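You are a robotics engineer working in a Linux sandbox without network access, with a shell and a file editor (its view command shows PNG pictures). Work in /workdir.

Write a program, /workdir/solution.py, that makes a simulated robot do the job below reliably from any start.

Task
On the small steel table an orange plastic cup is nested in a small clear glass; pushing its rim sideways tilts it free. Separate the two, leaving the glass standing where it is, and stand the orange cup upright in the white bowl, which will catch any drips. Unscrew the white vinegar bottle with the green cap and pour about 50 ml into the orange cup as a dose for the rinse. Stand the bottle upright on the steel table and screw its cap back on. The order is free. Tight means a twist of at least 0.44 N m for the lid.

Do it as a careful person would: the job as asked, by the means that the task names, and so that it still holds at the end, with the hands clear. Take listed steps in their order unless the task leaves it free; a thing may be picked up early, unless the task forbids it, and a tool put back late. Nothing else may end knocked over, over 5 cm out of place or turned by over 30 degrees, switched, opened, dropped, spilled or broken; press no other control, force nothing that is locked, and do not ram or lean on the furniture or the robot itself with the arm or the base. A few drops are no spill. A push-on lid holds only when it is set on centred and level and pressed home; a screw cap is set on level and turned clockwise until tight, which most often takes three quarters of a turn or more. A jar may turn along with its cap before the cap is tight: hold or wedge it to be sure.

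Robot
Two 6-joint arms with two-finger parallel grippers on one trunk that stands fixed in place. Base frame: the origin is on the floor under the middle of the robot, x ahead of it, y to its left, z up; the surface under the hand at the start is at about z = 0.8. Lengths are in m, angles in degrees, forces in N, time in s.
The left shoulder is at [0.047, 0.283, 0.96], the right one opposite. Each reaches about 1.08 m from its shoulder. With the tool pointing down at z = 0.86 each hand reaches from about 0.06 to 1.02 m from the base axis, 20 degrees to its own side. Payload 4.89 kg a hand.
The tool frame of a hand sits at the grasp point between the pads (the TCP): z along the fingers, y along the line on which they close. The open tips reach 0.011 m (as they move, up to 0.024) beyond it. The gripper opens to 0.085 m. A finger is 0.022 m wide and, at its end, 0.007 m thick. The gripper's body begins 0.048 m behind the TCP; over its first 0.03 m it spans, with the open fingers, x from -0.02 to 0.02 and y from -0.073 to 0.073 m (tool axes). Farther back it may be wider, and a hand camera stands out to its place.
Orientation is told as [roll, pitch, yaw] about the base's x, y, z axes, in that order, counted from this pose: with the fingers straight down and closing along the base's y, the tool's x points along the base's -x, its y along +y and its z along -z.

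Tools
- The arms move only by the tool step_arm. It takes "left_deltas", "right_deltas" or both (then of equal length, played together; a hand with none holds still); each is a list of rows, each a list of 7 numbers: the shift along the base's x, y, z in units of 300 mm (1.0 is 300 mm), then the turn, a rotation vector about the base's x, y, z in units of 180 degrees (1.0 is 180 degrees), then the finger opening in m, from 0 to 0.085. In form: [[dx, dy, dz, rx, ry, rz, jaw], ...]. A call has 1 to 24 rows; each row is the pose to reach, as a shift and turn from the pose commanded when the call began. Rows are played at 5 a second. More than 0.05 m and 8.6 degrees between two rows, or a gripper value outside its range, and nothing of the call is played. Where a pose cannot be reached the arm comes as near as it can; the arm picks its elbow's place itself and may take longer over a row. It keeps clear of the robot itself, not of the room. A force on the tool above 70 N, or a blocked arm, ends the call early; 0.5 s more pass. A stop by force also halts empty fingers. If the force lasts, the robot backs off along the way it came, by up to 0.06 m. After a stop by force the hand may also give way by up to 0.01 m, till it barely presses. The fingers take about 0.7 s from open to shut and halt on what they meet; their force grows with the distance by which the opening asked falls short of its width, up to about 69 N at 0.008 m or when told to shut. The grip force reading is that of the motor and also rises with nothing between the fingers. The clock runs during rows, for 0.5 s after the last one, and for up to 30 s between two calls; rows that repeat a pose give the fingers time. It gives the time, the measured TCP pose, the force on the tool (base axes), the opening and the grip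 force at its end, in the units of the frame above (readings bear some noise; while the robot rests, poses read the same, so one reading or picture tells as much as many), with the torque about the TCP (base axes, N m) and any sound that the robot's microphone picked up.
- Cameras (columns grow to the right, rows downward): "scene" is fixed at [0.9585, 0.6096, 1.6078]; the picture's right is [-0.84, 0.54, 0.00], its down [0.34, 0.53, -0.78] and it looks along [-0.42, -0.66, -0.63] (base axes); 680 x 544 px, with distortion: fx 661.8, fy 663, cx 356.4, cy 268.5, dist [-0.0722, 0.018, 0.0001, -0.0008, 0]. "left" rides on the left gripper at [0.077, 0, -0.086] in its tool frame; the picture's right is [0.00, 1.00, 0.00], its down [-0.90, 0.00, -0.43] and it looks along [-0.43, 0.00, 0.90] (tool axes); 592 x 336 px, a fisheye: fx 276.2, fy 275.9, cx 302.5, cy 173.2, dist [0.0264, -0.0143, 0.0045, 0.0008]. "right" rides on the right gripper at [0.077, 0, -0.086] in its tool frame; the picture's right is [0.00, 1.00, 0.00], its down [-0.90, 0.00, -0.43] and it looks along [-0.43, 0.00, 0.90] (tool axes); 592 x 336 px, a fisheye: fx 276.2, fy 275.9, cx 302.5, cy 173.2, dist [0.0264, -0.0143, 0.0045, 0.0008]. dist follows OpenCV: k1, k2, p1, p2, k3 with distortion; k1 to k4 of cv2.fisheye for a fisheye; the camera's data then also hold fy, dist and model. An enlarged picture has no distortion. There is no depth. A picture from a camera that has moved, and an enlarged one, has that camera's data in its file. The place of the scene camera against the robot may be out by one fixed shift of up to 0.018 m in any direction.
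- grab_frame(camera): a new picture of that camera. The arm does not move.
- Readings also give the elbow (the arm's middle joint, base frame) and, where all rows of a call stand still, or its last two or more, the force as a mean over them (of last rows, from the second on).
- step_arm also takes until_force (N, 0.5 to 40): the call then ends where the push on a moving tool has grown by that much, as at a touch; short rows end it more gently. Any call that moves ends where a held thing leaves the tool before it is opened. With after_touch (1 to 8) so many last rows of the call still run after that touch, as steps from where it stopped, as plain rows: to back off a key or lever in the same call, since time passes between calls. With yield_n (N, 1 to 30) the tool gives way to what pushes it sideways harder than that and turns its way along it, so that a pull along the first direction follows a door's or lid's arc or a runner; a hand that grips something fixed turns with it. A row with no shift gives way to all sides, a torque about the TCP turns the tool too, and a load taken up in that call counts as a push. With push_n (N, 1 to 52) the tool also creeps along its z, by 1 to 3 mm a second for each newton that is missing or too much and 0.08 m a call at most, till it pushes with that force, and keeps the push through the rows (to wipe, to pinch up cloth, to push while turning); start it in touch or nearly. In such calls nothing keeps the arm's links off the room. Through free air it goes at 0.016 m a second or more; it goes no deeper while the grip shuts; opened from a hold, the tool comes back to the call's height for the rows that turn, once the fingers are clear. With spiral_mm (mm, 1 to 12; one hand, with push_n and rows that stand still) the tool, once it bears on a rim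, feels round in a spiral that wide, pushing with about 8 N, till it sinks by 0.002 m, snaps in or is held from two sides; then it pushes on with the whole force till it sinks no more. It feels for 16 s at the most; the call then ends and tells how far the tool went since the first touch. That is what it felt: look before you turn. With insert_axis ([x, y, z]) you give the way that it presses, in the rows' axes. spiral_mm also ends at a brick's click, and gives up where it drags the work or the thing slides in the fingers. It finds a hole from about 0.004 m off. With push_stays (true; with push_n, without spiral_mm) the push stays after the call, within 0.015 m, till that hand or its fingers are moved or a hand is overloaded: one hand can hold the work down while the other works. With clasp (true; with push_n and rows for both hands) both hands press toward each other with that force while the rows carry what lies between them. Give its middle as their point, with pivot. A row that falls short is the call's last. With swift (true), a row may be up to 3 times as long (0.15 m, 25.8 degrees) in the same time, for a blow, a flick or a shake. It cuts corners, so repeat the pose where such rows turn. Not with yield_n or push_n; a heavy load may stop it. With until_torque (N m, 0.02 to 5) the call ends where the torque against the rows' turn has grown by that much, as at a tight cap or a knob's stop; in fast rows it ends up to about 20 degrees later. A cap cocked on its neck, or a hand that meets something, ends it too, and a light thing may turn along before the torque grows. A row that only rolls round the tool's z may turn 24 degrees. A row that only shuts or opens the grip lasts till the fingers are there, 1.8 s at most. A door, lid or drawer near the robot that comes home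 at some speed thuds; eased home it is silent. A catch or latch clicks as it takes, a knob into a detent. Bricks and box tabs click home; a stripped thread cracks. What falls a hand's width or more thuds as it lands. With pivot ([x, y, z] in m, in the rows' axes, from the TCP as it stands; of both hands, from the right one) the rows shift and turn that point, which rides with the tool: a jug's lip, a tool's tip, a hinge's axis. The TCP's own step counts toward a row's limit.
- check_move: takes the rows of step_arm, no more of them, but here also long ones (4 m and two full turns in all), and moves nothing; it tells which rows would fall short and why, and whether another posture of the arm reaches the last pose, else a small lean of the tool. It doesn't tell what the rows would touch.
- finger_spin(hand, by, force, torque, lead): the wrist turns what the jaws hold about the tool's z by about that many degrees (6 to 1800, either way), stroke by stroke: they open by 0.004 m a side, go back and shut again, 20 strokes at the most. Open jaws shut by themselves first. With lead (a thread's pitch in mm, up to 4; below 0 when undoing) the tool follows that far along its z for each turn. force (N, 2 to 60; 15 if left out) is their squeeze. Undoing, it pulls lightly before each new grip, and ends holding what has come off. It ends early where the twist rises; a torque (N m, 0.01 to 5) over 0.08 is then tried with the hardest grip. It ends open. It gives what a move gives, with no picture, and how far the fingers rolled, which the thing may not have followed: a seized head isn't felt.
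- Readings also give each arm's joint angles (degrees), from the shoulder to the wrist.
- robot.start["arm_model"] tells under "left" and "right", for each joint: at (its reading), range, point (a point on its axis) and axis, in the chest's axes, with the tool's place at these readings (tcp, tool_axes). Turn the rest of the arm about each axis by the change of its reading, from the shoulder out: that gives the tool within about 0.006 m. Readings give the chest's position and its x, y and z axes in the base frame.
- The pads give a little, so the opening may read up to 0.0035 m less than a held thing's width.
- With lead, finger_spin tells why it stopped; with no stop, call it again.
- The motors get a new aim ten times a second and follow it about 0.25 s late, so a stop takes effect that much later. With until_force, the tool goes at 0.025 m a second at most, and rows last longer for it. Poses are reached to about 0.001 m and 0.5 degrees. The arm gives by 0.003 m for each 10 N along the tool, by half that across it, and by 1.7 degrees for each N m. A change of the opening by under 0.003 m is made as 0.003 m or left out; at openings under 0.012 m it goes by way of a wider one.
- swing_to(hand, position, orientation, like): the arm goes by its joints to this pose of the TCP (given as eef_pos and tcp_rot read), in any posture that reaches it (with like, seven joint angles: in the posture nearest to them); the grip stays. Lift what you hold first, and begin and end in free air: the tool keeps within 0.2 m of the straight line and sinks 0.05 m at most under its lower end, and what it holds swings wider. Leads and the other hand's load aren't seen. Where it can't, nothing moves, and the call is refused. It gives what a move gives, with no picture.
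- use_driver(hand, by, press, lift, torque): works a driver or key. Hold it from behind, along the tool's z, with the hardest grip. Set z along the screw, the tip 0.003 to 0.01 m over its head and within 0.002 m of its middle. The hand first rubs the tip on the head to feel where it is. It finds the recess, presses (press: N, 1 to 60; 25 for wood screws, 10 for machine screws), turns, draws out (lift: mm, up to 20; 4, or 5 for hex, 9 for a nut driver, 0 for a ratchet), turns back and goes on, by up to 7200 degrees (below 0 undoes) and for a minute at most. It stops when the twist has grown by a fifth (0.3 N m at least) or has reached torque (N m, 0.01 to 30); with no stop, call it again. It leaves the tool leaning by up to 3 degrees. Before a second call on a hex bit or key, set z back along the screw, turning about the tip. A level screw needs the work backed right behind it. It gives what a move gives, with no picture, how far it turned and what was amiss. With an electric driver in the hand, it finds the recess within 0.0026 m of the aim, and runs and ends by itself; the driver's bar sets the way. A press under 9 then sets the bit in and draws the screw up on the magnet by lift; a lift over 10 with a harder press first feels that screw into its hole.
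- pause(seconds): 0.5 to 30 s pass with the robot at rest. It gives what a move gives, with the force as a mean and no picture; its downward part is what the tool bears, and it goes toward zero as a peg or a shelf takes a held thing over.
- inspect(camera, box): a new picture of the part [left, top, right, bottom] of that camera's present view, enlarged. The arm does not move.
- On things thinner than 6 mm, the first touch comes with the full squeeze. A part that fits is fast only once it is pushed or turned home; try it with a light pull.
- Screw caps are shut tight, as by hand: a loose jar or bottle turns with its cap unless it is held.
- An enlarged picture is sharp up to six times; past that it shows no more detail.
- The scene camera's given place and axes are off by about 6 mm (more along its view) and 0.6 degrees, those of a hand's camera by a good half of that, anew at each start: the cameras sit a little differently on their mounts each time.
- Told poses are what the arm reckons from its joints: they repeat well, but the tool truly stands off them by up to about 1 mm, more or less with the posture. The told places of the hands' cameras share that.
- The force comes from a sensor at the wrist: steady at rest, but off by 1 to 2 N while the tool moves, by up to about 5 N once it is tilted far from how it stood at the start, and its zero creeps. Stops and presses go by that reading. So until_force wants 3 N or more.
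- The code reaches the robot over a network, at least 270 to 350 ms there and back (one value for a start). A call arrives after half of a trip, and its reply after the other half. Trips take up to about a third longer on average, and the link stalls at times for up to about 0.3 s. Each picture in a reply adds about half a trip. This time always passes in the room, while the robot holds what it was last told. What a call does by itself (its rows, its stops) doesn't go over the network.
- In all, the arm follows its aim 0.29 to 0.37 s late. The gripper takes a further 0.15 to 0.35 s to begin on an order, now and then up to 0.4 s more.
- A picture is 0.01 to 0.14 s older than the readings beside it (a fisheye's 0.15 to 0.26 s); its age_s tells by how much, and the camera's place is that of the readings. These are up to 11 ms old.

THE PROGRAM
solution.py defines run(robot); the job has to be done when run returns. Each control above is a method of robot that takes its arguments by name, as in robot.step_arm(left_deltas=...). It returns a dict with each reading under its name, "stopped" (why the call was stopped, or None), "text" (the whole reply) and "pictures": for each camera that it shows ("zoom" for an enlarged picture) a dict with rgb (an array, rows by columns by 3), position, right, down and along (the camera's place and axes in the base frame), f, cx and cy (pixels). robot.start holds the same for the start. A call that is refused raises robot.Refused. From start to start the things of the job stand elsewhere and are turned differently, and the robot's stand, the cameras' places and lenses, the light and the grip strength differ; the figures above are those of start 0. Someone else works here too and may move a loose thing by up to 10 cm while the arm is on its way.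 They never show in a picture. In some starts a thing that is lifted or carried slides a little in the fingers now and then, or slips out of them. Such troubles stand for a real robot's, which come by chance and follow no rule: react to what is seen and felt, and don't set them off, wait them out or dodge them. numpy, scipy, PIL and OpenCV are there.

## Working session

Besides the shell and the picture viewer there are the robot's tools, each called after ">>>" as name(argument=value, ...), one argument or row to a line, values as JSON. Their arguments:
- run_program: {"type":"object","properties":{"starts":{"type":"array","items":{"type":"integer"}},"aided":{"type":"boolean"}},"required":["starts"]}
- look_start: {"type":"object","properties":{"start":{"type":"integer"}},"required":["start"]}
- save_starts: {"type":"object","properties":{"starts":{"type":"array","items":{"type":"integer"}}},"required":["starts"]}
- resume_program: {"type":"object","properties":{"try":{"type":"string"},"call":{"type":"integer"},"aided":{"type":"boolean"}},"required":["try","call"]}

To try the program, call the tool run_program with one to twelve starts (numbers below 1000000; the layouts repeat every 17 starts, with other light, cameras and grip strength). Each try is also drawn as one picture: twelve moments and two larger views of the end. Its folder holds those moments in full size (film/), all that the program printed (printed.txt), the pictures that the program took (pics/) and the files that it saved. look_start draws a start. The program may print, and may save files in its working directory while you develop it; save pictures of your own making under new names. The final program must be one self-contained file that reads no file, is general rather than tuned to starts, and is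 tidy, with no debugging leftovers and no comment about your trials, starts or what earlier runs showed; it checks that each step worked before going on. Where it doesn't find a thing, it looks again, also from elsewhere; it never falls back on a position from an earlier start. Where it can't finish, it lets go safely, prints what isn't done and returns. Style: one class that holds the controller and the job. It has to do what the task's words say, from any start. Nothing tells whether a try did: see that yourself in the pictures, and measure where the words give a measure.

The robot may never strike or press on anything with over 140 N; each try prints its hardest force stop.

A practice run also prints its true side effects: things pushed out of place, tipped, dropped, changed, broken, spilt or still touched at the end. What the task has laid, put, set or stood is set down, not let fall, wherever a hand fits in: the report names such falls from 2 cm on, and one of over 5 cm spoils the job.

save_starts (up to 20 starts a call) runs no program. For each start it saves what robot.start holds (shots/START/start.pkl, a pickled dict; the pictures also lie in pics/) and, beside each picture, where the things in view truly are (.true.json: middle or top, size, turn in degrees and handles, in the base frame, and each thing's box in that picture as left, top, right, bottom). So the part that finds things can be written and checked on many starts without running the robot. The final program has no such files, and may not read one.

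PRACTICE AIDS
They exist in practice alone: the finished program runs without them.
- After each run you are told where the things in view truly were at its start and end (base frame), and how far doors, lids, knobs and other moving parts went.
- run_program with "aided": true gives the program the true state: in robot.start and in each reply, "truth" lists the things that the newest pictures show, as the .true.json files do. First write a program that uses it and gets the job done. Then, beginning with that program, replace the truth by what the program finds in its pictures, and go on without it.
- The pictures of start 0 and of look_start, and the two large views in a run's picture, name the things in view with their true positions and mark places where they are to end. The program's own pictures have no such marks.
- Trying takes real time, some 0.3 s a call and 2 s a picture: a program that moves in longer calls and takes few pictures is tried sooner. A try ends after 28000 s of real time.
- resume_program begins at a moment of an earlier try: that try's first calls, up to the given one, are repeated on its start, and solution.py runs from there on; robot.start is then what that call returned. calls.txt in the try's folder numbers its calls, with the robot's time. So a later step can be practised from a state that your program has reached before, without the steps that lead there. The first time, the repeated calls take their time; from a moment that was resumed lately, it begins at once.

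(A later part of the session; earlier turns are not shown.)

```bash
cd /workdir; cat dev/p0_head.py dev/p1_vision.py
```

```text
"""Dose about 50 ml of vinegar into the orange cup, which is stood in the white bowl, and cap the bottle again.

Lengths are in m and angles in degrees, in the robot's base frame. A pose is a pair (position, rotation matrix).
"""
import itertools
from collections import Counter

import cv2
import numpy as np
from scipy.optimize import least_squares
from scipy.spatial.transform import Rotation

UP = np.array([0.0, 0.0, 1.0])
TOOL_DOWN = np.diag([-1.0, 1.0, -1.0])
MIRROR = np.diag([1.0, -1.0, 1.0])
HANDS = ('left', 'right')
OTHER = dict(left='right', right='left')
HOLDER, HELPER = HANDS                # the hand for the bottle, and the one for its cap
OPEN = 0.085
ABOVE_FINGERS = [106, 0, 486, 240]    # this part of a hand camera's view, enlarged, is better exposed than the whole

STAND_CUP = 'stand the orange cup in the bowl'
POUR = 'pour the dose'
CLOSE_BOTTLE = 'stand the bottle up and screw its cap tight'

TABLE_Z = 0.8
TABLE_HALF = np.array([0.34, 0.19])

# Round things are stacks of rings: (height over the thing's reference point, radius).
CUP = ((0.0, 0.0313), (-0.070, 0.0235))                            # from the middle of the rim
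CAP = ((0.011, 0.0178), (0.0098, 0.018), (-0.011, 0.018))          # from the middle of the cap
COLLAR = ((0.0008, 0.0179), (-0.0008, 0.0179))                     # the green ring that stays on the neck
CAP_ON_BOTTLE = CAP + ((-0.0152, 0.0179),)
CUP_HEIGHT = 0.070
NESTED_RIM_Z = TABLE_Z + 0.078
STOOD_RIM_Z = TABLE_Z + 0.074
BOWL_RIM = (TABLE_Z + 0.053, 0.063)
CUP_RADIUS = 0.0305
MUG_RIM = (TABLE_Z + 0.075, 0.0355)
CAP_Z = TABLE_Z + 0.200
SEATED_CAP_Z = TABLE_Z + 0.204
LAID_CAP_Z = TABLE_Z + 0.011
GRIP_HEIGHT = 0.110
COLLAR_HEIGHT = 0.185
MOUTH_HEIGHT = 0.208
MOUTH_RADIUS = 0.014


def unit(v):
    return v / np.linalg.norm(v)


def heading(azimuth):
    a = np.radians(azimuth)
    return np.array([np.cos(a), np.sin(a), 0.0])


def turn(axis, angle):
    return Rotation.from_rotvec(unit(np.asarray(axis, float)) * np.radians(angle)).as_matrix()


def at_height(p, z):
    return np.array([p[0], p[1], z])


def apart(a, b):
    """Distance of two places, seen from above."""
    return float(np.hypot(a[0] - b[0], a[1] - b[1]))


# ---------------------------------------------------------------- pictures

def project(view, points):
    """Pixels of base-frame points in a picture; points behind the camera land far outside it."""
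    x, y, z = np.moveaxis((points - view['position']) @ view['axes'], -1, 0)
    k = view.get('dist')
    if view.get('model') == 'fisheye':
        r = np.maximum(np.hypot(x, y), 1e-9)
        a = np.minimum(np.arctan2(r, z), 1.5)
        scale = a * (1 + k[0] * a ** 2 + k[1] * a ** 4 + k[2] * a ** 6 + k[3] * a ** 8) / r
        u, v = x * scale, y * scale
    else:
        u, v = x / np.maximum(z, 1e-6), y / np.maximum(z, 1e-6)
        if view.get('model') == 'radial':
            r2 = np.minimum(u * u + v * v, 2.0)
            scale = 1 + k[0] * r2 + k[1] * r2 ** 2 + k[4] * r2 ** 3
            u, v = (u * scale + 2 * k[2] * u * v + k[3] * (r2 + 2 * u * u),
                    v * scale + k[2] * (r2 + 2 * v * v) + 2 * k[3] * u * v)
    return np.stack([view['cx'] + view['f'] * u, view['cy'] + view.get('fy', view['f']) * v], -1)


def sight_line(view, pixel):
    """Unit direction in which a pixel looks."""
    lens = np.array([[view['f'], 0, view['cx']], [0, view.get('fy', view['f']), view['cy']], [0, 0, 1]])
    spot = np.array([[pixel]], float)
    if view.get('model') == 'fisheye':
        flat = cv2.fisheye.undistortPoints(spot, lens, np.asarray(view['dist'], float))
    else:
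        flat = cv2.undistortPoints(spot, lens, np.asarray(view.get('dist', np.zeros(5)), float))
    return unit(view['axes'] @ np.append(flat[0, 0], 1.0))


def onto_level(view, point, z):
    """Where the line from the camera through a point meets the height z."""
    way = point - view['position']
    return view['position'] + way * (z - view['position'][2]) / way[2]


def corrected(view, error):
    """The picture with its camera's told place and axes put right by (shift, turn) in the camera's axes."""
    position, axes = view['told']
    return dict(view, position=position + axes @ error[:3], axes=axes @ Rotation.from_rotvec(error[3:]).as_matrix())


def resample(view, image, points):
    """Values of an image at a grid of base-frame points, and which of them lie in the picture."""
    uv = np.clip(project(view, points), -1e4, 1e4).astype(np.float32)
    rows, columns = image.shape[:2]
    inside = (uv[..., 0] > 1) & (uv[..., 0] < columns - 2) & (uv[..., 1] > 1) & (uv[..., 1] < rows - 2)
    return cv2.remap(image, uv[..., 0], uv[..., 1], cv2.INTER_LINEAR, borderMode=cv2.BORDER_REPLICATE), inside


def level_grid(centre, half, step, z):
    x, y = (c + np.arange(-round(h / step), round(h / step) + 1) * step for c, h in zip(centre[:2], half))
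    return np.stack([*np.meshgrid(x, y, indexing='ij'), np.full((len(x), len(y)), z)], -1)


def colour_mask(view, colour):
    smooth = cv2.GaussianBlur(view['rgb'], (0, 0), 0.7 if 'model' in view else 1.2)
    hue, saturation, value = cv2.split(cv2.cvtColor(smooth, cv2.COLOR_RGB2HSV))
    if colour == 'orange':
        mask = ((hue < 14) | (hue > 175)) & (saturation > 140) | (hue < 27) & (saturation > 150)
        return (mask & (value > 35)).astype(np.uint8)
    return ((hue > 28) & (hue < 54) & (saturation > 80) & (value > 24)).astype(np.uint8)


def blobs(view, colour, least=25, thinnest=1):
    """Outlines of the patches of one colour, as arrays of pixels."""
    brush = cv2.getStructuringElement(cv2.MORPH_ELLIPSE, (thinnest, thinnest))
    mask = cv2.morphologyEx(colour_mask(view, colour), cv2.MORPH_OPEN, brush)
    outlines, _ = cv2.findContours(mask, cv2.RETR_EXTERNAL, cv2.CHAIN_APPROX_NONE)
    return [outline[:, 0] for outline in outlines if cv2.contourArea(outline) >= least]


def ring_points(rings, centre, axis=UP, count=48):
    first = unit(np.cross(axis, [0.6, 0.8, 0.0] if abs(axis[2]) > 0.5 else UP))
    angles = np.linspace(0, 2 * np.pi, count, endpoint=False)[:, None]
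    circle = np.cos(angles) * first + np.sin(angles) * np.cross(axis, first)
    return np.concatenate([centre + height * axis + radius * circle for height, radius in rings])


def fit_outline(view, outline, rings, centre, axis=UP, hinge=None):
    """Fit the silhouette of a round thing to the outline of a patch.

    The thing's place is free, and so is its turn about hinge if that is given. Returns its reference point,
    its axis and the share of its silhouette that the outline bears out.
    """
    rows, columns = view['rgb'].shape[:2]
    hull = cv2.convexHull(outline)
    outline = outline[::max(1, len(outline) // 400)]
    edge = np.array([p for p in outline.astype(float)
                     if cv2.pointPolygonTest(hull, (p[0], p[1]), True) < 2.5
                     and 1 < p[0] < columns - 2 and 1 < p[1] < rows - 2])
    if len(edge) < 12:
        return centre, axis, 0.0
    angles = np.linspace(0, 2 * np.pi, 120, endpoint=False)
    normals = np.stack([np.cos(angles), np.sin(angles)])
    reach = edge @ normals + 0.5
    pixel = np.linalg.norm(centre - view['position']) / view['f']

    def placed(x):
        return centre + x[:3] * 0.01, axis if hinge is None else turn(hinge, x[3] * 10) @ axis

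    def gaps(x):
        return reach - (project(view, ring_points(rings, *placed(x))) @ normals).max(0)

    def misfit(x):
        return np.append(gaps(x).max(1), x * 0.002 / pixel * 0.05)

    x = np.zeros(3 if hinge is None else 4)
    fine = max(0.0003 / pixel, 0.6)
    for scale in (8 * fine, 3 * fine, fine):
        x = least_squares(misfit, x, loss='cauchy', f_scale=scale, diff_step=None, max_nfev=25).x
    borne = (np.abs(gaps(x).max(0)) < 2 * fine).mean()
    return (*placed(x), float(borne))


def collar_middle(view, outline):
    """Middle of the collar, seen from the side: the lines of sight to its two ends tell where and how far it is."""
    a, b = (sight_line(view, (end, outline[np.abs(outline[:, 0] - end) <= 3, 1].mean()))
            for end in (outline[:, 0].min() - 0.5, outline[:, 0].max() + 0.5))
    return view['position'] + unit(a + b) * 2 * COLLAR[0][1] / np.linalg.norm(a - b)


def find_coloured(view, colour, rings, z, accept):
    """The best upright match of a coloured round thing whose reference point is at the height z, or None.

    accept(place) tells where the thing may be. Gives its place, and its place as told by its size alone.
    """
    best = None
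    middle = np.mean([height for height, _ in rings])
    girth = 2 * max(radius for _, radius in rings)
    for outline in blobs(view, colour):
        spot, size = cv2.minEnclosingCircle(outline)
        way = sight_line(view, spot)
        if way[2] > -0.1:
            continue
        guess = onto_level(view, view['position'] + way, z + middle) - middle * UP
        distance = np.linalg.norm(guess - view['position'])
        if not (0.5 < 2 * size * distance / view['f'] / girth < 2.4 and accept(guess)):
            continue
        free, _, borne = fit_outline(view, outline, rings, guess)
        place = onto_level(view, free + middle * UP, z + middle) - middle * UP
        off_size = np.linalg.norm(place - free) / distance
        score = borne - 2 * off_size
        if borne > 0.45 and off_size < 0.16 and accept(place) and (best is None or score > best['score']):
            best = dict(place=place, free=free, score=score, view=view)
    return best


def rim_scores(view, grid, radius, orange=True):
    """For each point of a level grid, how well the picture shows a round edge of that radius about it.

    The edges of orange things count only with orange.
    """
    step = grid[1, 0, 0] - grid[0, 0, 0]
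    per_step = step * view['f'] / np.linalg.norm(grid.mean((0, 1)) - view['position'])
    grey = cv2.cvtColor(view['rgb'], cv2.COLOR_RGB2GRAY).astype(np.float32)
    flat, inside = resample(view, cv2.GaussianBlur(grey, (0, 0), max(0.5, 0.5 * per_step)), grid)
    along_x, along_y = cv2.Scharr(flat, cv2.CV_32F, 0, 1) / 32, cv2.Scharr(flat, cv2.CV_32F, 1, 0) / 32
    weight = inside / (along_x ** 2 + along_y ** 2 + 3.0 ** 2)
    if not orange:
        weight *= cv2.dilate(resample(view, colour_mask(view, 'orange'), grid)[0], np.ones((7, 7))) == 0
    span = int(radius / step) + 4
    x, y = np.mgrid[-span:span + 1, -span:span + 1] * step
    band = np.exp(-0.5 * ((np.hypot(x, y) - radius) / max(0.7 * step, 0.001)) ** 2)
    band /= band.sum()
    twice = 2 * np.arctan2(y, x)
    parts = (((along_x ** 2 - along_y ** 2) * weight, np.cos(twice)), (2 * along_x * along_y * weight, np.sin(twice)))
    return sum(cv2.filter2D(field.astype(np.float32), -1, (band * wave).astype(np.float32),
                            borderType=cv2.BORDER_CONSTANT) for field, wave in parts)


def mouth_scores(view, grid, radius):
    """For each point of a level grid, how far it looks like the middle of the cup's mouth: orange, with none beyond."""
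    step = grid[1, 0, 0] - grid[0, 0, 0]
    flat, inside = resample(view, colour_mask(view, 'orange').astype(np.float32), grid)
    span = int((radius + 0.012) / step)
    x, y = np.mgrid[-span:span + 1, -span:span + 1] * step

    def share(part):
        return cv2.filter2D(flat * inside, -1, (part / part.sum()).astype(np.float32), borderType=cv2.BORDER_CONSTANT)

    within = share(np.hypot(x, y) < radius - 0.003)
    away = unit((peak(within, grid)[0] - view['position'])[:2])
    beyond = (np.abs(np.hypot(x, y) - radius - 0.007) < 0.005) & (x * away[0] + y * away[1] > 0.4 * radius)
    return within - share(beyond)


def peak(scores, grid):
    index = np.unravel_index(np.argmax(scores), scores.shape)
    return grid[index].copy(), float(scores[index])


def find_table(views):
    """Middle of the steel top: the rectangle of its size that is colourless inside and coloured or dark outside."""
    step = 0.005
    grid = level_grid((0.6, 0.0), (0.65, 0.6), step, TABLE_Z)
    steel = 0.0
    for view in views:
        rgb, inside = resample(view, view['rgb'].astype(np.float32), grid)
        top, low = rgb.max(-1), rgb.min(-1)
        steel = steel + inside * np.where(top > 50, np.clip((0.2 - (top - low) / (top + 1)) / 0.08, -1, 1), -0.3)
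    beyond = np.abs(level_grid((0, 0), TABLE_HALF + 0.04, step, 0)[..., :2]) - TABLE_HALF
    outside = beyond.max(-1)
    kernel = np.where(outside > 0, -1.0, np.where(outside > -0.04, 1.0, 0.2))
    scores = cv2.filter2D(steel.astype(np.float32), -1, kernel.astype(np.float32), borderType=cv2.BORDER_CONSTANT)
    return peak(scores, grid)[0]
```

```bash
cd /workdir; cat dev/p2_arm.py
```

```text
# ---------------------------------------------------------------- arms and the room
# The left arm is the mirror image of the right one. Joint sets have six angles, from the shoulder to the wrist.

SHOULDER = np.array([0.06, -0.42, 0.96])
UPPER_ARM, FOREARM, WRIST_SIDE, WRIST_LINK, TOOL_LENGTH = 0.425, 0.392, 0.134, 0.100, 0.242
JOINT_LOW = np.array([-120.0, -85.0, 12.0, -60.0, -160.0, -170.0])
JOINT_HIGH = np.array([120.0, 100.0, 156.0, 267.0, 160.0, 170.0])
WRIST_BEND = 14.0   # the wrist stays this far from its stretched, singular posture


def dot(a, b):
    return (a * b).sum(-1)


def arm_joints(hand, p, rot, wrist):
    """Joint sets for arrays of poses, with the wrist bent to the side `wrist` (1 or -1); NaN where there is none."""
    if hand == 'left':
        p, rot = p @ MIRROR, MIRROR @ rot @ MIRROR
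    tool_x, tool_z = rot[..., 0], rot[..., 2]
    v = p - TOOL_LENGTH * tool_z - SHOULDER
    with np.errstate(invalid='ignore', divide='ignore'):
        pan = np.arctan2(v[..., 1], v[..., 0]) - np.arcsin(WRIST_SIDE / np.hypot(v[..., 0], v[..., 1]))
        out = np.stack([np.cos(pan), np.sin(pan), 0 * pan], -1)
        inward = np.cross(UP, out)
        bend = wrist * np.arccos(np.clip(dot(tool_z, inward), -1, 1))
        link = np.cross(tool_z, inward) / np.sin(bend)[..., None]
        v = v - WRIST_LINK * link
        far, high = dot(v, out), v[..., 2]
        elbow = np.arccos((far ** 2 + high ** 2 - UPPER_ARM ** 2 - FOREARM ** 2) / (2 * UPPER_ARM * FOREARM))
        lift = np.arctan2(far, high) - np.arctan2(FOREARM * np.sin(elbow), UPPER_ARM + FOREARM * np.cos(elbow))
        nod = np.radians((np.degrees(lift + elbow - np.arctan2(dot(link, out), link[..., 2])) + 166) % 360 - 76)
        roll = np.arctan2(dot(np.cross(-link, tool_x), tool_z), dot(-link, tool_x))
    return np.degrees(np.stack([pan, lift, elbow, nod, bend, roll], -1))


def in_range(q):
    return ((q > JOINT_LOW) & (q < JOINT_HIGH)).all(-1) & (np.abs(q[..., 4]) > WRIST_BEND)


def arm_chain(hand, q):
    """Tool poses for an array of joint sets, and the points and directions along the arm."""
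    pan, lift, elbow, nod, bend, roll = np.moveaxis(np.radians(q)[..., None], -2, 0)
    out = np.concatenate([np.cos(pan), np.sin(pan), 0 * pan], -1)
    inward = np.cross(UP, out)

    def leaning(angle):
        return np.sin(angle) * out + np.cos(angle) * UP

    at_elbow = SHOULDER + UPPER_ARM * leaning(lift)
    at_wrist = at_elbow + FOREARM * leaning(lift + elbow)
    link = leaning(lift + elbow - nod + np.pi / 2)
    tool_z = np.cos(bend) * inward + np.sin(bend) * np.cross(inward, link)
    tool_x = -np.cos(roll) * link - np.sin(roll) * np.cross(tool_z, link)
    p = at_wrist + WRIST_SIDE * inward + WRIST_LINK * link + TOOL_LENGTH * tool_z
    rot = np.stack([tool_x, np.cross(tool_z, tool_x), tool_z], -1)
    chain = [SHOULDER + 0 * out, at_elbow, at_wrist, inward, link]
    if hand == 'left':
        return p @ MIRROR, MIRROR @ rot @ MIRROR, [c @ MIRROR for c in chain]
    return p, rot, chain


def hand_balls(jaw):
    """Balls (x, y, z, radius) in the tool frame that cover the hand, with its camera and the box opposite."""
    pad = jaw / 2 + 0.007
    tips = 0.011 + 0.17 * min(OPEN - jaw, 0.06)
    balls = [(0, 0, -0.070, 0.024), (0, 0, -0.108, 0.041), (0, 0, -0.150, 0.041), (0, 0, -0.195, 0.041),
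             (0, 0, -0.260, 0.049), (0.083, 0, -0.099, 0.022), (0.055, 0, -0.108, 0.014)]
    for side in (1, -1):
        balls += [(0, side * pad, tips - 0.009, 0.012), (0, side * pad, tips - 0.026, 0.013),
                  (0, side * (pad + 0.010), tips - 0.043, 0.016), (0, side * (0.5 * pad + 0.036), -0.052, 0.017),
                  (0, side * (0.4 * pad + 0.035), -0.076, 0.018), (0, side * 0.024, -0.068, 0.021),
                  (-0.050, side * 0.009, -0.078, 0.021), (-0.050, side * 0.009, -0.100, 0.021)]
    return np.array(balls)


ARM_BALLS = 23   # so many balls of robot_balls lie on the arm; the hand's and its load's follow


def robot_balls(hand, q, jaw, load=()):
    """Middles and radii of balls that cover one arm, its hand and the load (balls in the tool frame)."""
    p, rot, (shoulder, elbow, wrist, inward, link) = arm_chain(hand, q)
    balls = [(shoulder + s * (elbow - shoulder) + 0.138 * inward, 0.066 if s in (0, 1) else 0.052)
             for s in np.linspace(0, 1, 7)]
    balls += [(shoulder, 0.07), (elbow + 0.06 * inward, 0.062)]
    balls += [(elbow + s * (wrist - elbow) + 0.007 * inward, 0.062 if s == 0 else 0.046) for s in np.linspace(0, 1, 9)]
    balls += [(wrist - 0.022 * inward, 0.050), (wrist + 0.07 * inward, 0.042)]
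    balls += [(wrist + WRIST_SIDE * inward + s * link, 0.047) for s in (-0.026, 0.025, 0.075)]
    own = np.concatenate([hand_balls(jaw), np.reshape(load, (-1, 4))])
    on_tool = p[..., None, :] + own[:, :3] @ np.swapaxes(rot, -1, -2)
    return (np.concatenate([np.stack([middle for middle, _ in balls], -2), on_tool], -2),
            np.concatenate([[radius for _, radius in balls], own[:, 3]]))


def padded(middles, radii):
    """An arm's balls with the extra room that the robot keeps between its upper arm and its other arm."""
    return middles, radii + 0.045 * (np.arange(len(radii)) < 10)


def box(low, high):
    low, high = np.array(low, float), np.array(high, float)
    return 'box', (low + high) / 2, (high - low) / 2


def post(place, radius, top):
    return 'post', at_height(place, top), radius


def furniture(table):
    """The robot's stand, the steel table about its middle, and the workbench and the cupboard beside it."""
    at = at_height(table, 0.0)
    beside = [((-0.40, -2.0, 0), (0.43, -0.225, 0.865)),     # workbench
              ((-0.01, -0.47, 0), (0.25, -0.35, 0.885)),     # press: foot, frame, lever
              ((0.02, -0.445, 0), (0.23, -0.375, 1.10)),
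              ((-0.09, -0.43, 1.06), (0.05, -0.39, 1.175)),
              ((0.35, -2.0, 0), (0.43, -0.25, 1.12)),        # the bench's back board
              ((-1.0, 0.82, 0), (1.5, 2.0, 0.95))]           # cupboard
    return ([box(at + low, at + high) for low, high in beside]
            + [post(at + (0.29, -0.30, 0), 0.055, 1.125), post(at + (0.39, -0.21, 0), 0.03, 0.96),
               box((-0.195, -0.595, 0), (0.195, 0.595, 0.82)), post((-0.11, 0.0), 0.06, 2.0)])


def table_top(table):
    return box(at_height(table[:2] - TABLE_HALF - 0.01, 0.0), at_height(table[:2] + TABLE_HALF + 0.01, TABLE_Z))


def distance_to(obstacle, points):
    kind, middle, size = obstacle
    v = points - middle
    if kind == 'box':
        beyond = np.abs(v) - size
    else:
        beyond = np.stack([np.hypot(v[..., 0], v[..., 1]) - size, v[..., 2]], -1)
    return np.linalg.norm(np.maximum(beyond, 0), axis=-1) + np.minimum(beyond.max(-1), 0)


def ball_gaps(a, a_radii, b, b_radii):
    """Least gap between two sets of balls, for each of an array of postures."""
    squares = dot(a, a)[..., :, None] + dot(b, b)[..., None, :] - 2 * a @ np.swapaxes(b, -1, -2)
    return (np.sqrt(np.maximum(squares, 0)) - a_radii[:, None] - b_radii).min((-1, -2))


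def clearance(hand, q, jaw, obstacles, load=(), other=None):
    """Least gap from the arm to the obstacles, to itself and to the balls of the other arm; -1 out of range."""
    valid = in_range(q)
    gaps = np.full(valid.shape, -1.0)
    if not valid.any():
        return gaps
    middles, radii = robot_balls(hand, q[valid], jaw, load)
    gap = ball_gaps(middles[:, ARM_BALLS:], radii[ARM_BALLS:], middles[:, :16], radii[:16]) - 0.005
    gap = np.minimum(gap, ball_gaps(middles[:, 20:ARM_BALLS], radii[20:ARM_BALLS], middles[:, :8], radii[:8]))
    for obstacle in obstacles:
        gap = np.minimum(gap, (distance_to(obstacle, middles[:, 1:]) - radii[1:]).min(-1))
    if other is not None:
        gap = np.minimum(gap, ball_gaps(*padded(middles, radii), *other))
    gaps[valid] = gap
    return gaps


def pointing(azimuth, dip, roll=0.0):
    """Tool axes with the fingers pointing to an azimuth, dipped below level, the camera on top unless rolled."""
    z = np.cos(np.radians(dip)) * heading(azimuth) - np.sin(np.radians(dip)) * UP
    y = -heading(azimuth + 90)
    return np.stack([np.cross(y, z), y, z], -1) @ turn(UP, roll)


def between(start, goal, shift=0.02, angle=5.0):
    """Poses along the straight line and the shortest turn from start to goal, both included, as two arrays."""
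    spin = Rotation.from_matrix(goal[1] @ start[1].T).as_rotvec()
    count = int(max(np.linalg.norm(goal[0] - start[0]) / shift, np.degrees(np.linalg.norm(spin)) / angle)) + 2
    s = np.linspace(0, 1, count)[:, None]
    return start[0] + s * (goal[0] - start[0]), Rotation.from_rotvec(s * spin).as_matrix() @ start[1]


def joined(*paths):
    return tuple(np.concatenate(part) for part in zip(*paths))


def overhead(dips, azimuths=range(0, 360, 15)):
    """Tool axes for work from above, with the closing line level, and how far each leans from the vertical."""
    chosen = [(azimuth, dip, roll) for dip in dips for azimuth in azimuths for roll in ((0,) if dip == 90 else (0, 180))]
    return np.array([pointing(*c) for c in chosen]), np.array([90.0 - c[1] for c in chosen])


def righted(rot, axis):
    """The tool axes rot, turned the least so that a held thing's axis (tool frame) stands vertical."""
    lean = np.cross(rot @ axis, UP)
    size = np.maximum(np.linalg.norm(lean, axis=-1, keepdims=True), 1e-9)
    return Rotation.from_rotvec(lean / size * np.arctan2(size, (rot @ axis)[..., 2:])).as_matrix() @ rot


def stack_balls(origin, axis, stack):
    return np.array([(*(origin + height * axis), radius) for height, radius in stack])


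# ---------------------------------------------------------------- pouring

BOTTLE_BALLS = ((0.026, 0.036), (0.062, 0.034), (0.095, 0.034), (0.126, 0.034), (0.162, 0.023), (0.194, 0.018))
CUP_BALLS = ((-0.020, 0.034), (-0.048, 0.028))
CAP_BALLS = ((0.0, 0.021),)
CUP_FLOOR = (0.067, 0.0213)    # depth under the rim and radius, inside
CUP_MOUTH = 0.0293
LEVELS = np.arange(-0.008, 0.05, 0.00025)
DRY_TILT = 44.0                # nothing runs out of the bottle up to this tilt
TILTS = np.array([0, 15, 30, DRY_TILT, 55, 65, 75, 82, 90, 98, 106])


def lip_height(tilt):
    """The lowest height of the lip over the cup at which the bottle clears the cup, the bowl and the table."""
    along = np.linspace(0, MOUTH_HEIGHT, 53)
    bulge = np.interp(along, [0, 0.02, 0.028, 0.075], [MOUTH_RADIUS, 0.017, 0.017, 0.033]) - MOUTH_RADIUS
    sin, cos = np.sin(np.radians(tilt)), np.cos(np.radians(tilt))
    under = np.interp(along * sin - bulge * cos, [0.034, 0.046, 0.072, 0.085],
                      [STOOD_RIM_Z, BOWL_RIM[0], BOWL_RIM[0], TABLE_Z + 0.008])
    return max(float((under + along * cos + bulge * sin).max()) + 0.015, STOOD_RIM_Z + 0.021)


def pour_poses(cup, towards, upright, mouth, tilts):
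    """Tool poses that tip the bottle to an azimuth by each of the tilts; from DRY_TILT on, its lip is over the cup.

    upright holds the tool axes with the bottle vertical, and mouth is the middle of its mouth in the tool frame.
    """
    ahead = heading(towards)
    tips = Rotation.from_rotvec(np.radians(tilts)[:, None] * np.cross(UP, ahead)).as_matrix()
    lips = np.array([at_height(cup, lip_height(tilt)) - np.interp(tilt, [0, DRY_TILT], [0.075, 0.002]) * ahead
                     for tilt in tilts])
    rot = tips @ upright[..., None, :, :]
    return lips - MOUTH_RADIUS * tips @ ahead - rot @ mouth, rot


def wall_radius(level):
    return CUP_FLOOR[1] + (CUP_MOUTH - CUP_FLOOR[1]) * level / CUP_FLOOR[0]


def millilitres(level):
    low, high = CUP_FLOOR[1], wall_radius(level)
    return np.pi * level * (low * low + low * high + high * high) / 3 * 1e6


def wall_greyness(view, rim):
    """How grey the far inner wall of the cup looks, by level (rows) and angle."""
    away = rim - view['position']
    angles = np.arctan2(away[1], away[0]) + np.radians(np.linspace(-50, 50, 61))
    radii = wall_radius(LEVELS)[:, None]
    wall = rim + np.stack([radii * np.cos(angles), radii * np.sin(angles),
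                           (LEVELS - CUP_FLOOR[0])[:, None] + 0 * angles], -1)
    rgb, _ = resample(view, cv2.GaussianBlur(view['rgb'], (0, 0), 1.5).astype(np.float32), wall)
    return rgb[..., 2] / (rgb[..., 0] + 10)


def liquid_in_cup(view, dry, rim):
    """Millilitres in the cup, 1 for its first drops: the vinegar greys the orange wall. dry shows the empty cup."""
    change = wall_greyness(view, rim) - wall_greyness(dry, rim)
    wet = change > max(0.1, 0.45 * np.median(change[LEVELS < 0]))
    gap = np.cumsum(~wet & (LEVELS > -0.002)[:, None], axis=0) > 3
    level = np.percentile(LEVELS[np.where(gap.any(0), gap.argmax(0), len(LEVELS)) - 4], 35)
    return max(float(millilitres(level)), float(wet[LEVELS < 0.015].mean() > 0.01))


def stands_still(view, dry, rim):
    """Whether the cup's orange still lies where it does in the picture dry."""
    grid = level_grid(rim, (0.05, 0.05), 0.001, rim[2])
    now, then = (resample(picture, colour_mask(picture, 'orange'), grid)[0] for picture in (view, dry))
    from_middle = np.linalg.norm(grid - rim, axis=-1)
    beyond = (from_middle > CUP_RADIUS + 0.003) & ((grid - rim) @ at_height(unit(rim - view['position']), 0) > -0.005)
    return now[from_middle < CUP_RADIUS].mean() > 0.25 and (now > then)[beyond].mean() < 0.04
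```

```bash
cd /workdir; cat dev/p3_ctl.py
```

```text
# ---------------------------------------------------------------- the controller and the job

class VinegarDose:
    """Moves the arms along checked paths, keeps track of the things on the table and does the job."""

    DOSE = 50.0
    RUN_ON = 1.2    # seconds for which the stream goes on after a picture that calls for a stop
    PARK = {'left': np.array([0.42, 0.42, 1.20]), 'right': np.array([0.34, -0.30, 1.26])}

    def __init__(self, robot):
        self.robot = robot
        self.now = robot.start
        self.aim = {hand: self.pose(hand) for hand in HANDS}
        self.jaw = dict.fromkeys(HANDS, OPEN)
        self.load = dict.fromkeys(HANDS, ())
        self.error = {camera: np.zeros(6) for camera in ('scene', *HANDS)}
        self.first = {camera: self.as_view(camera, picture) for camera, picture in robot.start['pictures'].items()}
        self.mount = {}
        for hand in HANDS:
            p, rot = self.pose(hand)
            position, axes = self.first[hand]['told']
            self.mount[hand] = (position - p) @ rot, rot.T @ axes
        self.table = None
        self.oriented = False
        self.place = {}
        self.random = np.random.default_rng(0)
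        self.holding = dict.fromkeys(HANDS)  # the name of the thing in each hand
        self.held = {}                       # for each of these: its reference point and axis, in the tool frame
        self.bias = {}                       # how far the hand's camera is out on each of these
        self.rim_z = NESTED_RIM_Z            # the height of the cup's rim where it stands
        self.cap = 'on'                      # 'on' the bottle, 'held', or 'loose' on the table
        self.grip_axes = None                # the holding hand's axes while the bottle stands
        self.tilt = None                     # how far the lifted bottle is tipped; None while it stands
        self.tipping = None                  # the azimuth to which it is tipped, and the hand's axes before that
        self.dry_cup = None                  # a picture of the cup before the pour
        self.poured = 0.0
        self.to_do = [STAND_CUP, POUR, CLOSE_BOTTLE]

    # ------------------------------------------------------------ readings and motion

    def call(self, control, **arguments):
        reply = getattr(self.robot, control)(**arguments)
        if 'left_eef_pos' in reply:
            self.now = reply
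        return reply

    def pose(self, hand):
        angles = Rotation.from_euler('xyz', self.now[hand + '_tcp_rot'], degrees=True)
        return np.array(self.now[hand + '_eef_pos'], float), angles.as_matrix() @ TOOL_DOWN

    def joints(self, hand):
        return np.delete(np.array(self.now[hand + '_joint angles'], float), 2)

    def wrist(self, hand):
        return 1 if self.joints(hand)[4] > 0 else -1

    def width(self, hand):
        return self.now[hand + '_width']

    def rows(self, hand, p, rot):
        shifts = (p - self.aim[hand][0]) / 0.3
        turns = Rotation.from_matrix(rot @ self.aim[hand][1].T).as_rotvec() / np.pi
        return [[*map(float, shift), *map(float, spin), float(self.jaw[hand])] for shift, spin in zip(shifts, turns)]

    def play(self, hand, p, rot, **stops):
        """Play one pose a row. Tells why the arm stopped early, which is an error unless a stop was asked for."""
        for first in range(0, len(p), 20):
            part = p[first:first + 20], rot[first:first + 20]
            stopped = self.call('step_arm', **{hand + '_deltas': self.rows(hand, *part)}, **stops)['stopped']
            self.aim[hand] = self.pose(hand) if stopped or 'push_n' in stops else (part[0][-1], part[1][-1])
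            if stopped and stops:
                return stopped
            if stopped:
                raise RuntimeError(f'the {hand} arm was stopped: {stopped}')
            if np.linalg.norm(self.pose(hand)[0] - self.aim[hand][0]) > 0.015:
                self.call('pause', seconds=0.5)
                if np.linalg.norm(self.pose(hand)[0] - self.aim[hand][0]) > 0.015:
                    self.aim[hand] = self.pose(hand)
                    raise RuntimeError(f'the {hand} arm fell short of its path')
        return None

    def follow(self, hand, path, speed=0.2, spin=36.0, rest=1, **stops):
        """Follow a path, speeding up and slowing down smoothly; speed is in m/s and spin in degrees/s."""
        p, rot = path
        turns = Rotation.from_matrix(rot[1:] @ np.swapaxes(rot[:-1], 1, 2)).as_rotvec()
        lengths = 5 * np.maximum(np.linalg.norm(np.diff(p, axis=0), axis=1) / speed,
                                 np.degrees(np.linalg.norm(turns, axis=1)) / spin) + 1e-6
        count = int(np.ceil(lengths.sum() + (1.3 if lengths.sum() > 1 else 0)))
        pace = np.minimum(1, np.minimum(np.arange(count) + 1, count - np.arange(count)) / 2.2)
        where = np.interp(np.cumsum(pace) / pace.sum() * lengths.sum(), np.append(0, np.cumsum(lengths)), range(len(p)))
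        where = np.append(where, [where[-1]] * rest)
        index = np.minimum(where.astype(int), len(p) - 2)
        part = (where - index)[:, None]
        return self.play(hand, p[index] + part * (p[index + 1] - p[index]),
                         Rotation.from_rotvec(part * turns[index]).as_matrix() @ rot[index], **stops)

    def line(self, hand, p, rot=None, **how):
        return self.follow(hand, between(self.aim[hand], (p, self.aim[hand][1] if rot is None else rot)), **how)

    def feel(self, hand, p, force=6.0, speed=0.02):
        """Go straight to p unless the hand meets something on the way; tells whether it did."""
        return self.line(hand, p, speed=speed, rest=0, until_force=force) is not None

    def set_jaw(self, hand, opening):
        self.jaw[hand] = opening
        self.play(hand, *(np.array([part] * 2) for part in self.aim[hand]))

    def holds(self, hand, name):
        low, high = dict(cup=(0.045, 0.067), bottle=(0.058, 0.07), cap=(0.03, 0.04))[name]
        return low < self.width(hand) < high and self.width(hand) > self.jaw[hand] + 0.0015

    # ------------------------------------------------------------ planning

    def things(self, ignore=()):
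        shapes = dict(bottle=(0.035, TABLE_Z + 0.14), neck=(0.022, TABLE_Z + 0.213), cup=(0.034, NESTED_RIM_Z),
                      glass=(0.038, TABLE_Z + 0.052), bowl=(0.066, BOWL_RIM[0]), mug=(0.042, MUG_RIM[0]),
                      handle=(0.072, TABLE_Z + 0.066), cap=(0.022, TABLE_Z + 0.036))
        part_of = dict(neck='bottle', handle='mug')
        return [post(self.place[part_of.get(name, name)], *shape) for name, shape in shapes.items()
                if part_of.get(name, name) in self.place and not {name, part_of.get(name)} & set(ignore)]

    def obstacles(self, ignore=()):
        return furniture(self.table) + self.things(ignore) + ([] if 'table' in ignore else [table_top(self.table)])

    def balls(self, hand, q=None):
        opening = self.width(hand) if len(self.load[hand]) else self.jaw[hand]
        return padded(*robot_balls(hand, self.joints(hand) if q is None else q, opening, self.load[hand]))

    def gaps(self, hand, q, ignore=(), jaw=None, load=None, other=None):
        """Clearance of joint sets from all that is not to be ignored; by default as the hands are now."""
        if other is None and 'other arm' not in ignore:
            other = self.balls(OTHER[hand])
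        if jaw is None:
            jaw = self.width(hand) if len(self.load[hand]) else self.jaw[hand]
        return clearance(hand, q, jaw, self.obstacles(ignore), self.load[hand] if load is None else load, other)

    def path_gap(self, hand, path, wrist, **scene):
        """Least clearance along paths (the last but one axis of their positions); -1 if a joint would jump."""
        q = arm_joints(hand, *path, wrist)
        smooth = (np.abs(np.diff(q, axis=-2)) < 45).all((-1, -2))
        return np.where(smooth, self.gaps(hand, np.where(smooth[..., None, None], q, np.nan), **scene).min(-1), -1)

    def route(self, hand, start, goal, wrist, level=False, tries=500, **scene):
        """A clear path between two poses, or None. With level, the tool only turns about the vertical.

        Where no path straight across at some height is clear, trees of random legs grow from both ends until they meet.
        """
        ends = self.gaps(hand, np.array([arm_joints(hand, *end, wrist) for end in (start, goal)]), **scene)
        if ends[1] < 0:
            return None

        def leg(a, b):
            qa, qb = arm_joints(hand, *a, wrist), arm_joints(hand, *b, wrist)
            if level or not np.isfinite(qa + qb).all():
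                return between(a, b)
            count = int(max(np.abs(qb - qa)[:3].max() / 1.5, np.abs(qb - qa).max() / 4)) + 2
            return arm_chain(hand, np.linspace(qa, qb, count))[:2]

        def clear(path):
            # The margin is smaller only close to an end that has less room itself.
            from_ends = [np.linalg.norm(path[0] - end[0], axis=1) for end in (start, goal)]
            need = np.min([gap - 0.003 + 0.15 * np.maximum(far - 0.05, 0) for gap, far in zip(ends, from_ends)], axis=0)
            q = arm_joints(hand, *path, wrist)
            return (np.abs(np.diff(q, axis=0)) < 45).all() and (self.gaps(hand, q, **scene) >= np.minimum(need, 0.025)).all()

        low, high = sorted((start[0][2], goal[0][2]))
        for z in (low, high, high + 0.03, high + 0.07, high + 0.12, high + 0.18):
            a, b = ((at_height(p, max(p[2], z)), rot) for p, rot in (start, goal))
            if clear(path := joined(between(start, a), leg(a, b), between(b, goal))):
                return path
        trees = [[start]], [[goal]]
        for k in range(tries):
            near, far = trees[k % 2], trees[1 - k % 2]
            chain = near[int(len(near) * self.random.random() ** 2)]
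            towards = self.random.uniform(0, 0.5) * (far[0][0][0] - chain[-1][0])
            spin = Rotation.from_rotvec(self.random.normal(0, 0.3, 3) * (UP if level else 1)).as_matrix()
            via = chain[-1][0] + towards + self.random.normal(0, 0.06, 3), spin @ chain[-1][1]
            if not clear(leg(chain[-1], via)):
                continue
            near.append(chain + [via])
            for other in far[:1] + sorted(far[1:], key=lambda other: np.linalg.norm(other[-1][0] - via[0]))[:2]:
                if clear(leg(via, other[-1])):
                    poses = (near[-1] + other[::-1])[::-1 if k % 2 else 1]
                    return joined(*(leg(a, b) for a, b in zip(poses, poses[1:])))
        return None

    def travel(self, hand, goal, wrist=None, level=False, ignore=(), **how):
        """Go to a pose by a clear path."""
        if wrist is not None and wrist != self.wrist(hand):
            self.flip_wrist(hand, wrist)
        path = self.route(hand, self.aim[hand], goal, self.wrist(hand), level, ignore=ignore)
        if path is None:
            raise RuntimeError(f'there is no clear way for the {hand} arm')
        self.follow(hand, path, **how)

    def resting_pose(self, hand, wrist):
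        if wrist > 0:
            return self.PARK[hand], TOOL_DOWN
        side = 1 if hand == 'left' else -1
        return self.PARK[hand] + (0.14, -0.08 * side, 0.0), pointing(-45 * side, 20)

    def parked_balls(self, hand):
        return self.balls(hand, arm_joints(hand, *self.resting_pose(hand, 1), 1))

    def park(self, hand, wrist=1):
        goal = self.resting_pose(hand, wrist)
        if wrist != self.wrist(hand):
            self.flip_wrist(hand, wrist)
        elif np.linalg.norm(self.aim[hand][0] - goal[0]) > 0.03:
            self.travel(hand, goal)

    def flip_wrist(self, hand, wrist):
        """Bend the wrist to its other side, high up beside the table."""
        self.park(OTHER[hand])
        self.travel(hand, self.resting_pose(hand, -wrist))
        p, rot = self.resting_pose(hand, wrist)
        self.call('swing_to', hand=hand, position=p.tolist(),
                  orientation=Rotation.from_matrix(rot @ TOOL_DOWN).as_euler('xyz', degrees=True).tolist(),
                  like=np.insert(arm_joints(hand, p, rot, wrist), 2, 0.0).tolist())
        self.call('pause', seconds=0.5)
        self.aim[hand] = self.pose(hand)
        if self.wrist(hand) != wrist:
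            raise RuntimeError(f'the {hand} wrist did not take the posture asked for')

    def effort(self, hand, q):
        """A rough cost, in degrees, of going to joint sets from where the arm is."""
        return np.nan_to_num(np.abs(q - self.joints(hand)) @ (1, 1, 1, 0.5, 0.5, 0.3), nan=1e6)

    # ------------------------------------------------------------ cameras

    def as_view(self, camera, picture):
        axes = np.stack([picture['right'], picture['down'], picture['along']], 1)
        return corrected(dict(picture, camera=camera, told=(np.array(picture['position'], float), axes)), self.error[camera])

    def camera_at(self, camera, pose=None):
        """The model of a camera, a hand's with the hand at a pose."""
        if camera == 'scene':
            return corrected(self.first[camera], self.error[camera])
        (p, rot), (offset, axes) = pose or self.pose(camera), self.mount[camera]
        return corrected(dict(self.first[camera], told=(p + rot @ offset, rot @ axes)), self.error[camera])

    def picture(self, camera, middle=None, radius=None):
        """A new picture; with middle and radius, the enlarged part that shows that ball, if it is in view."""
        if middle is not None:
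            model = self.camera_at(camera)
            rows, columns = model['rgb'].shape[:2]
            u, v = project(model, middle)
            half = radius * model['f'] / np.linalg.norm(middle - model['position'])
            frame = np.clip([u - half, v - half, u + half, v + half], 0, [columns, rows] * 2).astype(int)
            if (frame[2:] - frame[:2] > max(half, 16)).all():
                return self.as_view(camera, self.call('inspect', camera=camera, box=frame.tolist())['pictures']['zoom'])
        if camera in HANDS:
            return self.as_view(camera, self.call('inspect', camera=camera, box=ABOVE_FINGERS)['pictures']['zoom'])
        return self.as_view(camera, self.call('grab_frame', camera=camera)['pictures'][camera])

    def look_at(self, hand, target, spot=(0.0, 0.0, 0.10), dips=(90, 75, 60, 45), avoid=None):
        """Bring the hand to where the target lies at the spot of its tool frame, in view of its camera."""
        rot, lean = overhead(dips)
        p = target - rot @ np.array(spot)
        q = arm_joints(hand, p, rot, 1)
        cost = self.effort(hand, q) + 4 * lean + np.where(self.gaps(hand, q) > 0.025, 0, 1e6)
        if avoid is not None:
            cost += 300 * np.maximum(rot[..., 0] @ avoid, 0)
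        if cost.min() >= 1e6:
            raise RuntimeError(f'the {hand} hand has no place to look from')
        self.travel(hand, (p[cost.argmin()], rot[cost.argmin()]), wrist=1, rest=2)

    def fit_camera(self, camera, sightings, known=None):
        """Find how a camera sits, from sightings (picture, point as placed by that picture alone).

        All sightings are of the cap on the standing bottle, unless known lists their true points.
        Returns the worst miss across the lines of sight.
        """
        spread = np.repeat([0.012, 0.01] if camera == 'scene' else [0.003, 0.006], 3)
        local = [(point - view['position']) @ view['axes'] for view, point in sightings]

        def misses(x):
            points = known or [at_height(sightings[0][1][:2] + x[6:], CAP_Z)] * len(sightings)
            for (view, _), seen, point in zip(sightings, local, points):
                model = corrected(view, x[:6])
                miss = (point - model['position']) @ model['axes'] - seen
                depth = miss @ unit(seen)
                yield miss - depth * unit(seen), depth, np.linalg.norm(seen)

        def misfit(x):
            return np.concatenate([x[:6] / spread, x[6:]] + [np.append(across / (0.002 * distance), depth / (0.04 * distance))
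                                                             for across, depth, distance in misses(x)])

        x = least_squares(misfit, np.zeros(8), x_scale=0.003).x
        self.error[camera] = x[:6]
        return max(np.linalg.norm(across) for across, _, _ in misses(x))

    def calibrate(self, hand):
        """Learn how a hand's camera sits on its mount, by looking at the bottle's cap from all round."""
        if self.error[hand].any() or self.cap != 'on':
            return
        self.park(OTHER[hand])
        for _ in range(3):
            self.locate(hand, 'bottle')
            rot, lean = overhead((90, 75, 60))
            stations = [((0, 0, 0.05), -80), ((0.05, 0.04, 0.13), -40), ((0, 0, 0.05), 0), ((0, 0, 0.05), 80)]
            rots = np.stack([rot @ turn(UP, roll) for _, roll in stations], 1)
            spots = np.array([spot for spot, _ in stations])
            p = self.place['bottle'] - (rots @ spots[..., None])[..., 0]
            q = arm_joints(hand, p, rots, 1)
            usable = (self.gaps(hand, q).min(1) > 0.012) & (np.ptp(q[..., 5], axis=1) < 200)
            best = np.argmin(self.effort(hand, q[:, 0]) + 8 * lean + np.where(usable, 0, 1e7))
            if not usable[best]:
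                return
            sightings = []
            for pose in zip(p[best], rots[best]):
                self.travel(hand, pose, spin=40, rest=2)
                seen = self.sight(self.picture(hand, self.place['bottle'], 0.036), 'bottle', 0.02)
                if seen is None:
                    break
                sightings.append((seen['view'], seen['free']))
            if len(sightings) == len(stations) and self.fit_camera(hand, sightings) < 0.001:
                self.place['bottle'] = self.sight(corrected(seen['view'], self.error[hand]), 'bottle', 0.03)['place']
                return
            self.error[hand] = np.zeros(6)
        raise RuntimeError(f"the {hand} camera's pictures of the cap do not agree")

    # ------------------------------------------------------------ finding things

    def on_table(self, p):
        return (np.abs(p[..., :2] - self.table[:2]) < TABLE_HALF + 0.005).all(-1)

    def sight(self, view, name, within=None):
        """Where a picture shows a thing, anywhere on the table or within so much of its known place; or None."""
        def accept(p):
            return self.on_table(p) and (within is None or apart(p, self.place[name]) < within)

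        if name == 'bottle' and self.cap == 'on':
            return find_coloured(view, 'green', CAP_ON_BOTTLE, CAP_Z, accept)
        if name == 'bottle':
            return find_coloured(view, 'green', COLLAR, TABLE_Z + COLLAR_HEIGHT, accept)
        if name == 'cap':
            return find_coloured(view, 'green', CAP, LAID_CAP_Z, accept)
        z, radius, least = dict(bowl=(*BOWL_RIM, 0.45 if within is None else 0.28), mug=(*MUG_RIM, 0.6),
                                cup=(self.rim_z, CUP_RADIUS, 1.25))[name]
        if within is None:
            grid = level_grid(self.table, TABLE_HALF + 0.05, 0.002, z)
        else:
            grid = level_grid(self.place[name], [within + radius + 0.014] * 2, radius / 70, z)
        scores = rim_scores(view, grid, radius, name == 'cup') + (mouth_scores(view, grid, radius) if name == 'cup' else 0)
        scores *= self.on_table(grid)
        if name == 'mug':
            for other, room in (('cup', 0.06), ('glass', 0.06), ('bowl', 0.09), ('bottle', 0.09)):
                if other in self.place:
                    scores *= np.linalg.norm((grid - self.place[other])[..., :2], axis=-1) > room
        place, score = peak(scores, grid)
        rival = (scores * (np.linalg.norm(grid - place, axis=-1) > 0.025)).max()
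        if score < max(least, rival + 0.15) or not accept(place):
            return None
        return dict(place=place, free=place, score=score - (name == 'cup'), view=view)

    def note(self, views, names):
        """Take each thing's place from the picture that shows it best; tells which were seen."""
        seen = []
        for name in names:
            found = [f for f in (self.sight(view, name) for view in views) if f is not None]
            if found:
                self.place[name] = max(found, key=lambda f: f['score'] - 0.5 * (f['view']['camera'] == 'scene')
                                       - 0.5 * np.linalg.norm(f['place'] - f['view']['position']))['place']
                seen.append(name)
        return seen

    def survey(self, hand, names):
        """Look down on the table part by part with a hand's camera, until all these things are found."""
        missing = list(names)
        for x in (0.0, 0.2, -0.2, 0.1, -0.1):
            self.look_at(hand, self.table + (x, 0, 0), spot=(0.0, 0.0, 0.33))
            seen = self.note([self.picture(hand)], missing)
            missing = [name for name in missing if name not in seen]
            if not missing:
                return

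    def spot(self, hand, name, within):
        """Look for a thing from where the hand is; tells whether it is within so much of its known place."""
        expected = self.place[name]
        size = dict(bottle=0.02, cap=0.02, cup=0.04, bowl=0.068)[name]
        seen = self.sight(self.picture(hand, expected, size + 0.02), name, 0.02)
        if seen is not None:
            self.place[name] = seen['place']
        elif not self.note([self.picture(hand)], [name]):
            self.glance([name])
            return False
        return apart(self.place[name], expected) < within

    def locate(self, hand, name):
        """Find a thing from close by, following it if it has been moved."""
        for attempt in range(6):
            expected = self.place[name]
            side = heading(120 * attempt) if attempt else None
            self.look_at(hand, expected, spot=(0.02, 0.0, 0.17 if name == 'bowl' else 0.11), avoid=side)
            if self.spot(hand, name, 0.02):
                return
            if attempt and apart(self.place[name], expected) < 0.001:
                self.survey(hand, [name])
        raise RuntimeError(f'the {name} is not to be found')

    def glance(self, names):
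        """Check with the scene camera that the things are where they were; tells whether one has been moved."""
        view = self.picture('scene')
        moved = False
        for name in names:
            seen = self.sight(view, name)
            if seen is not None and seen['score'] > 0.6 and apart(seen['place'], self.place.get(name, UP)) > 0.02:
                self.place[name] = seen['place']
                moved = True
        return moved

    def get_bearings(self):
        """Find the table and the things on it, and calibrate the right hand's camera and the scene camera."""
        names = ('bottle', 'cup', 'bowl', 'mug')
        views = list(self.first.values())
        self.table = find_table(views)
        self.note(views, names)
        self.park('left')
        missing = [name for name in names[:3] if name not in self.place]
        if missing:
            self.survey('right', [name for name in missing if name not in self.note([self.picture('scene')], missing)])
        if any(name not in self.place for name in missing):
            raise RuntimeError('not all of bottle, cup and bowl are to be found')
        self.calibrate('right')
        self.locate('right', 'bowl')
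        self.park('right')
        scene = self.picture('scene')
        pairs = [(self.sight(scene, name, 0.045), self.place[name]) for name in ('bottle', 'bowl')]
        pairs = [((scene, seen['free']), place) for seen, place in pairs if seen is not None]
        if pairs and self.fit_camera('scene', *zip(*pairs)) > 0.006:
            self.error['scene'] = np.zeros(6)
        scene = corrected(scene, self.error['scene'])
        self.table = find_table([scene] + [self.first[hand] for hand in HANDS])
        self.note([scene], ['cup', 'mug'])
        if 'mug' not in self.place:
            self.survey('left', ['mug'])
        self.oriented = True
```

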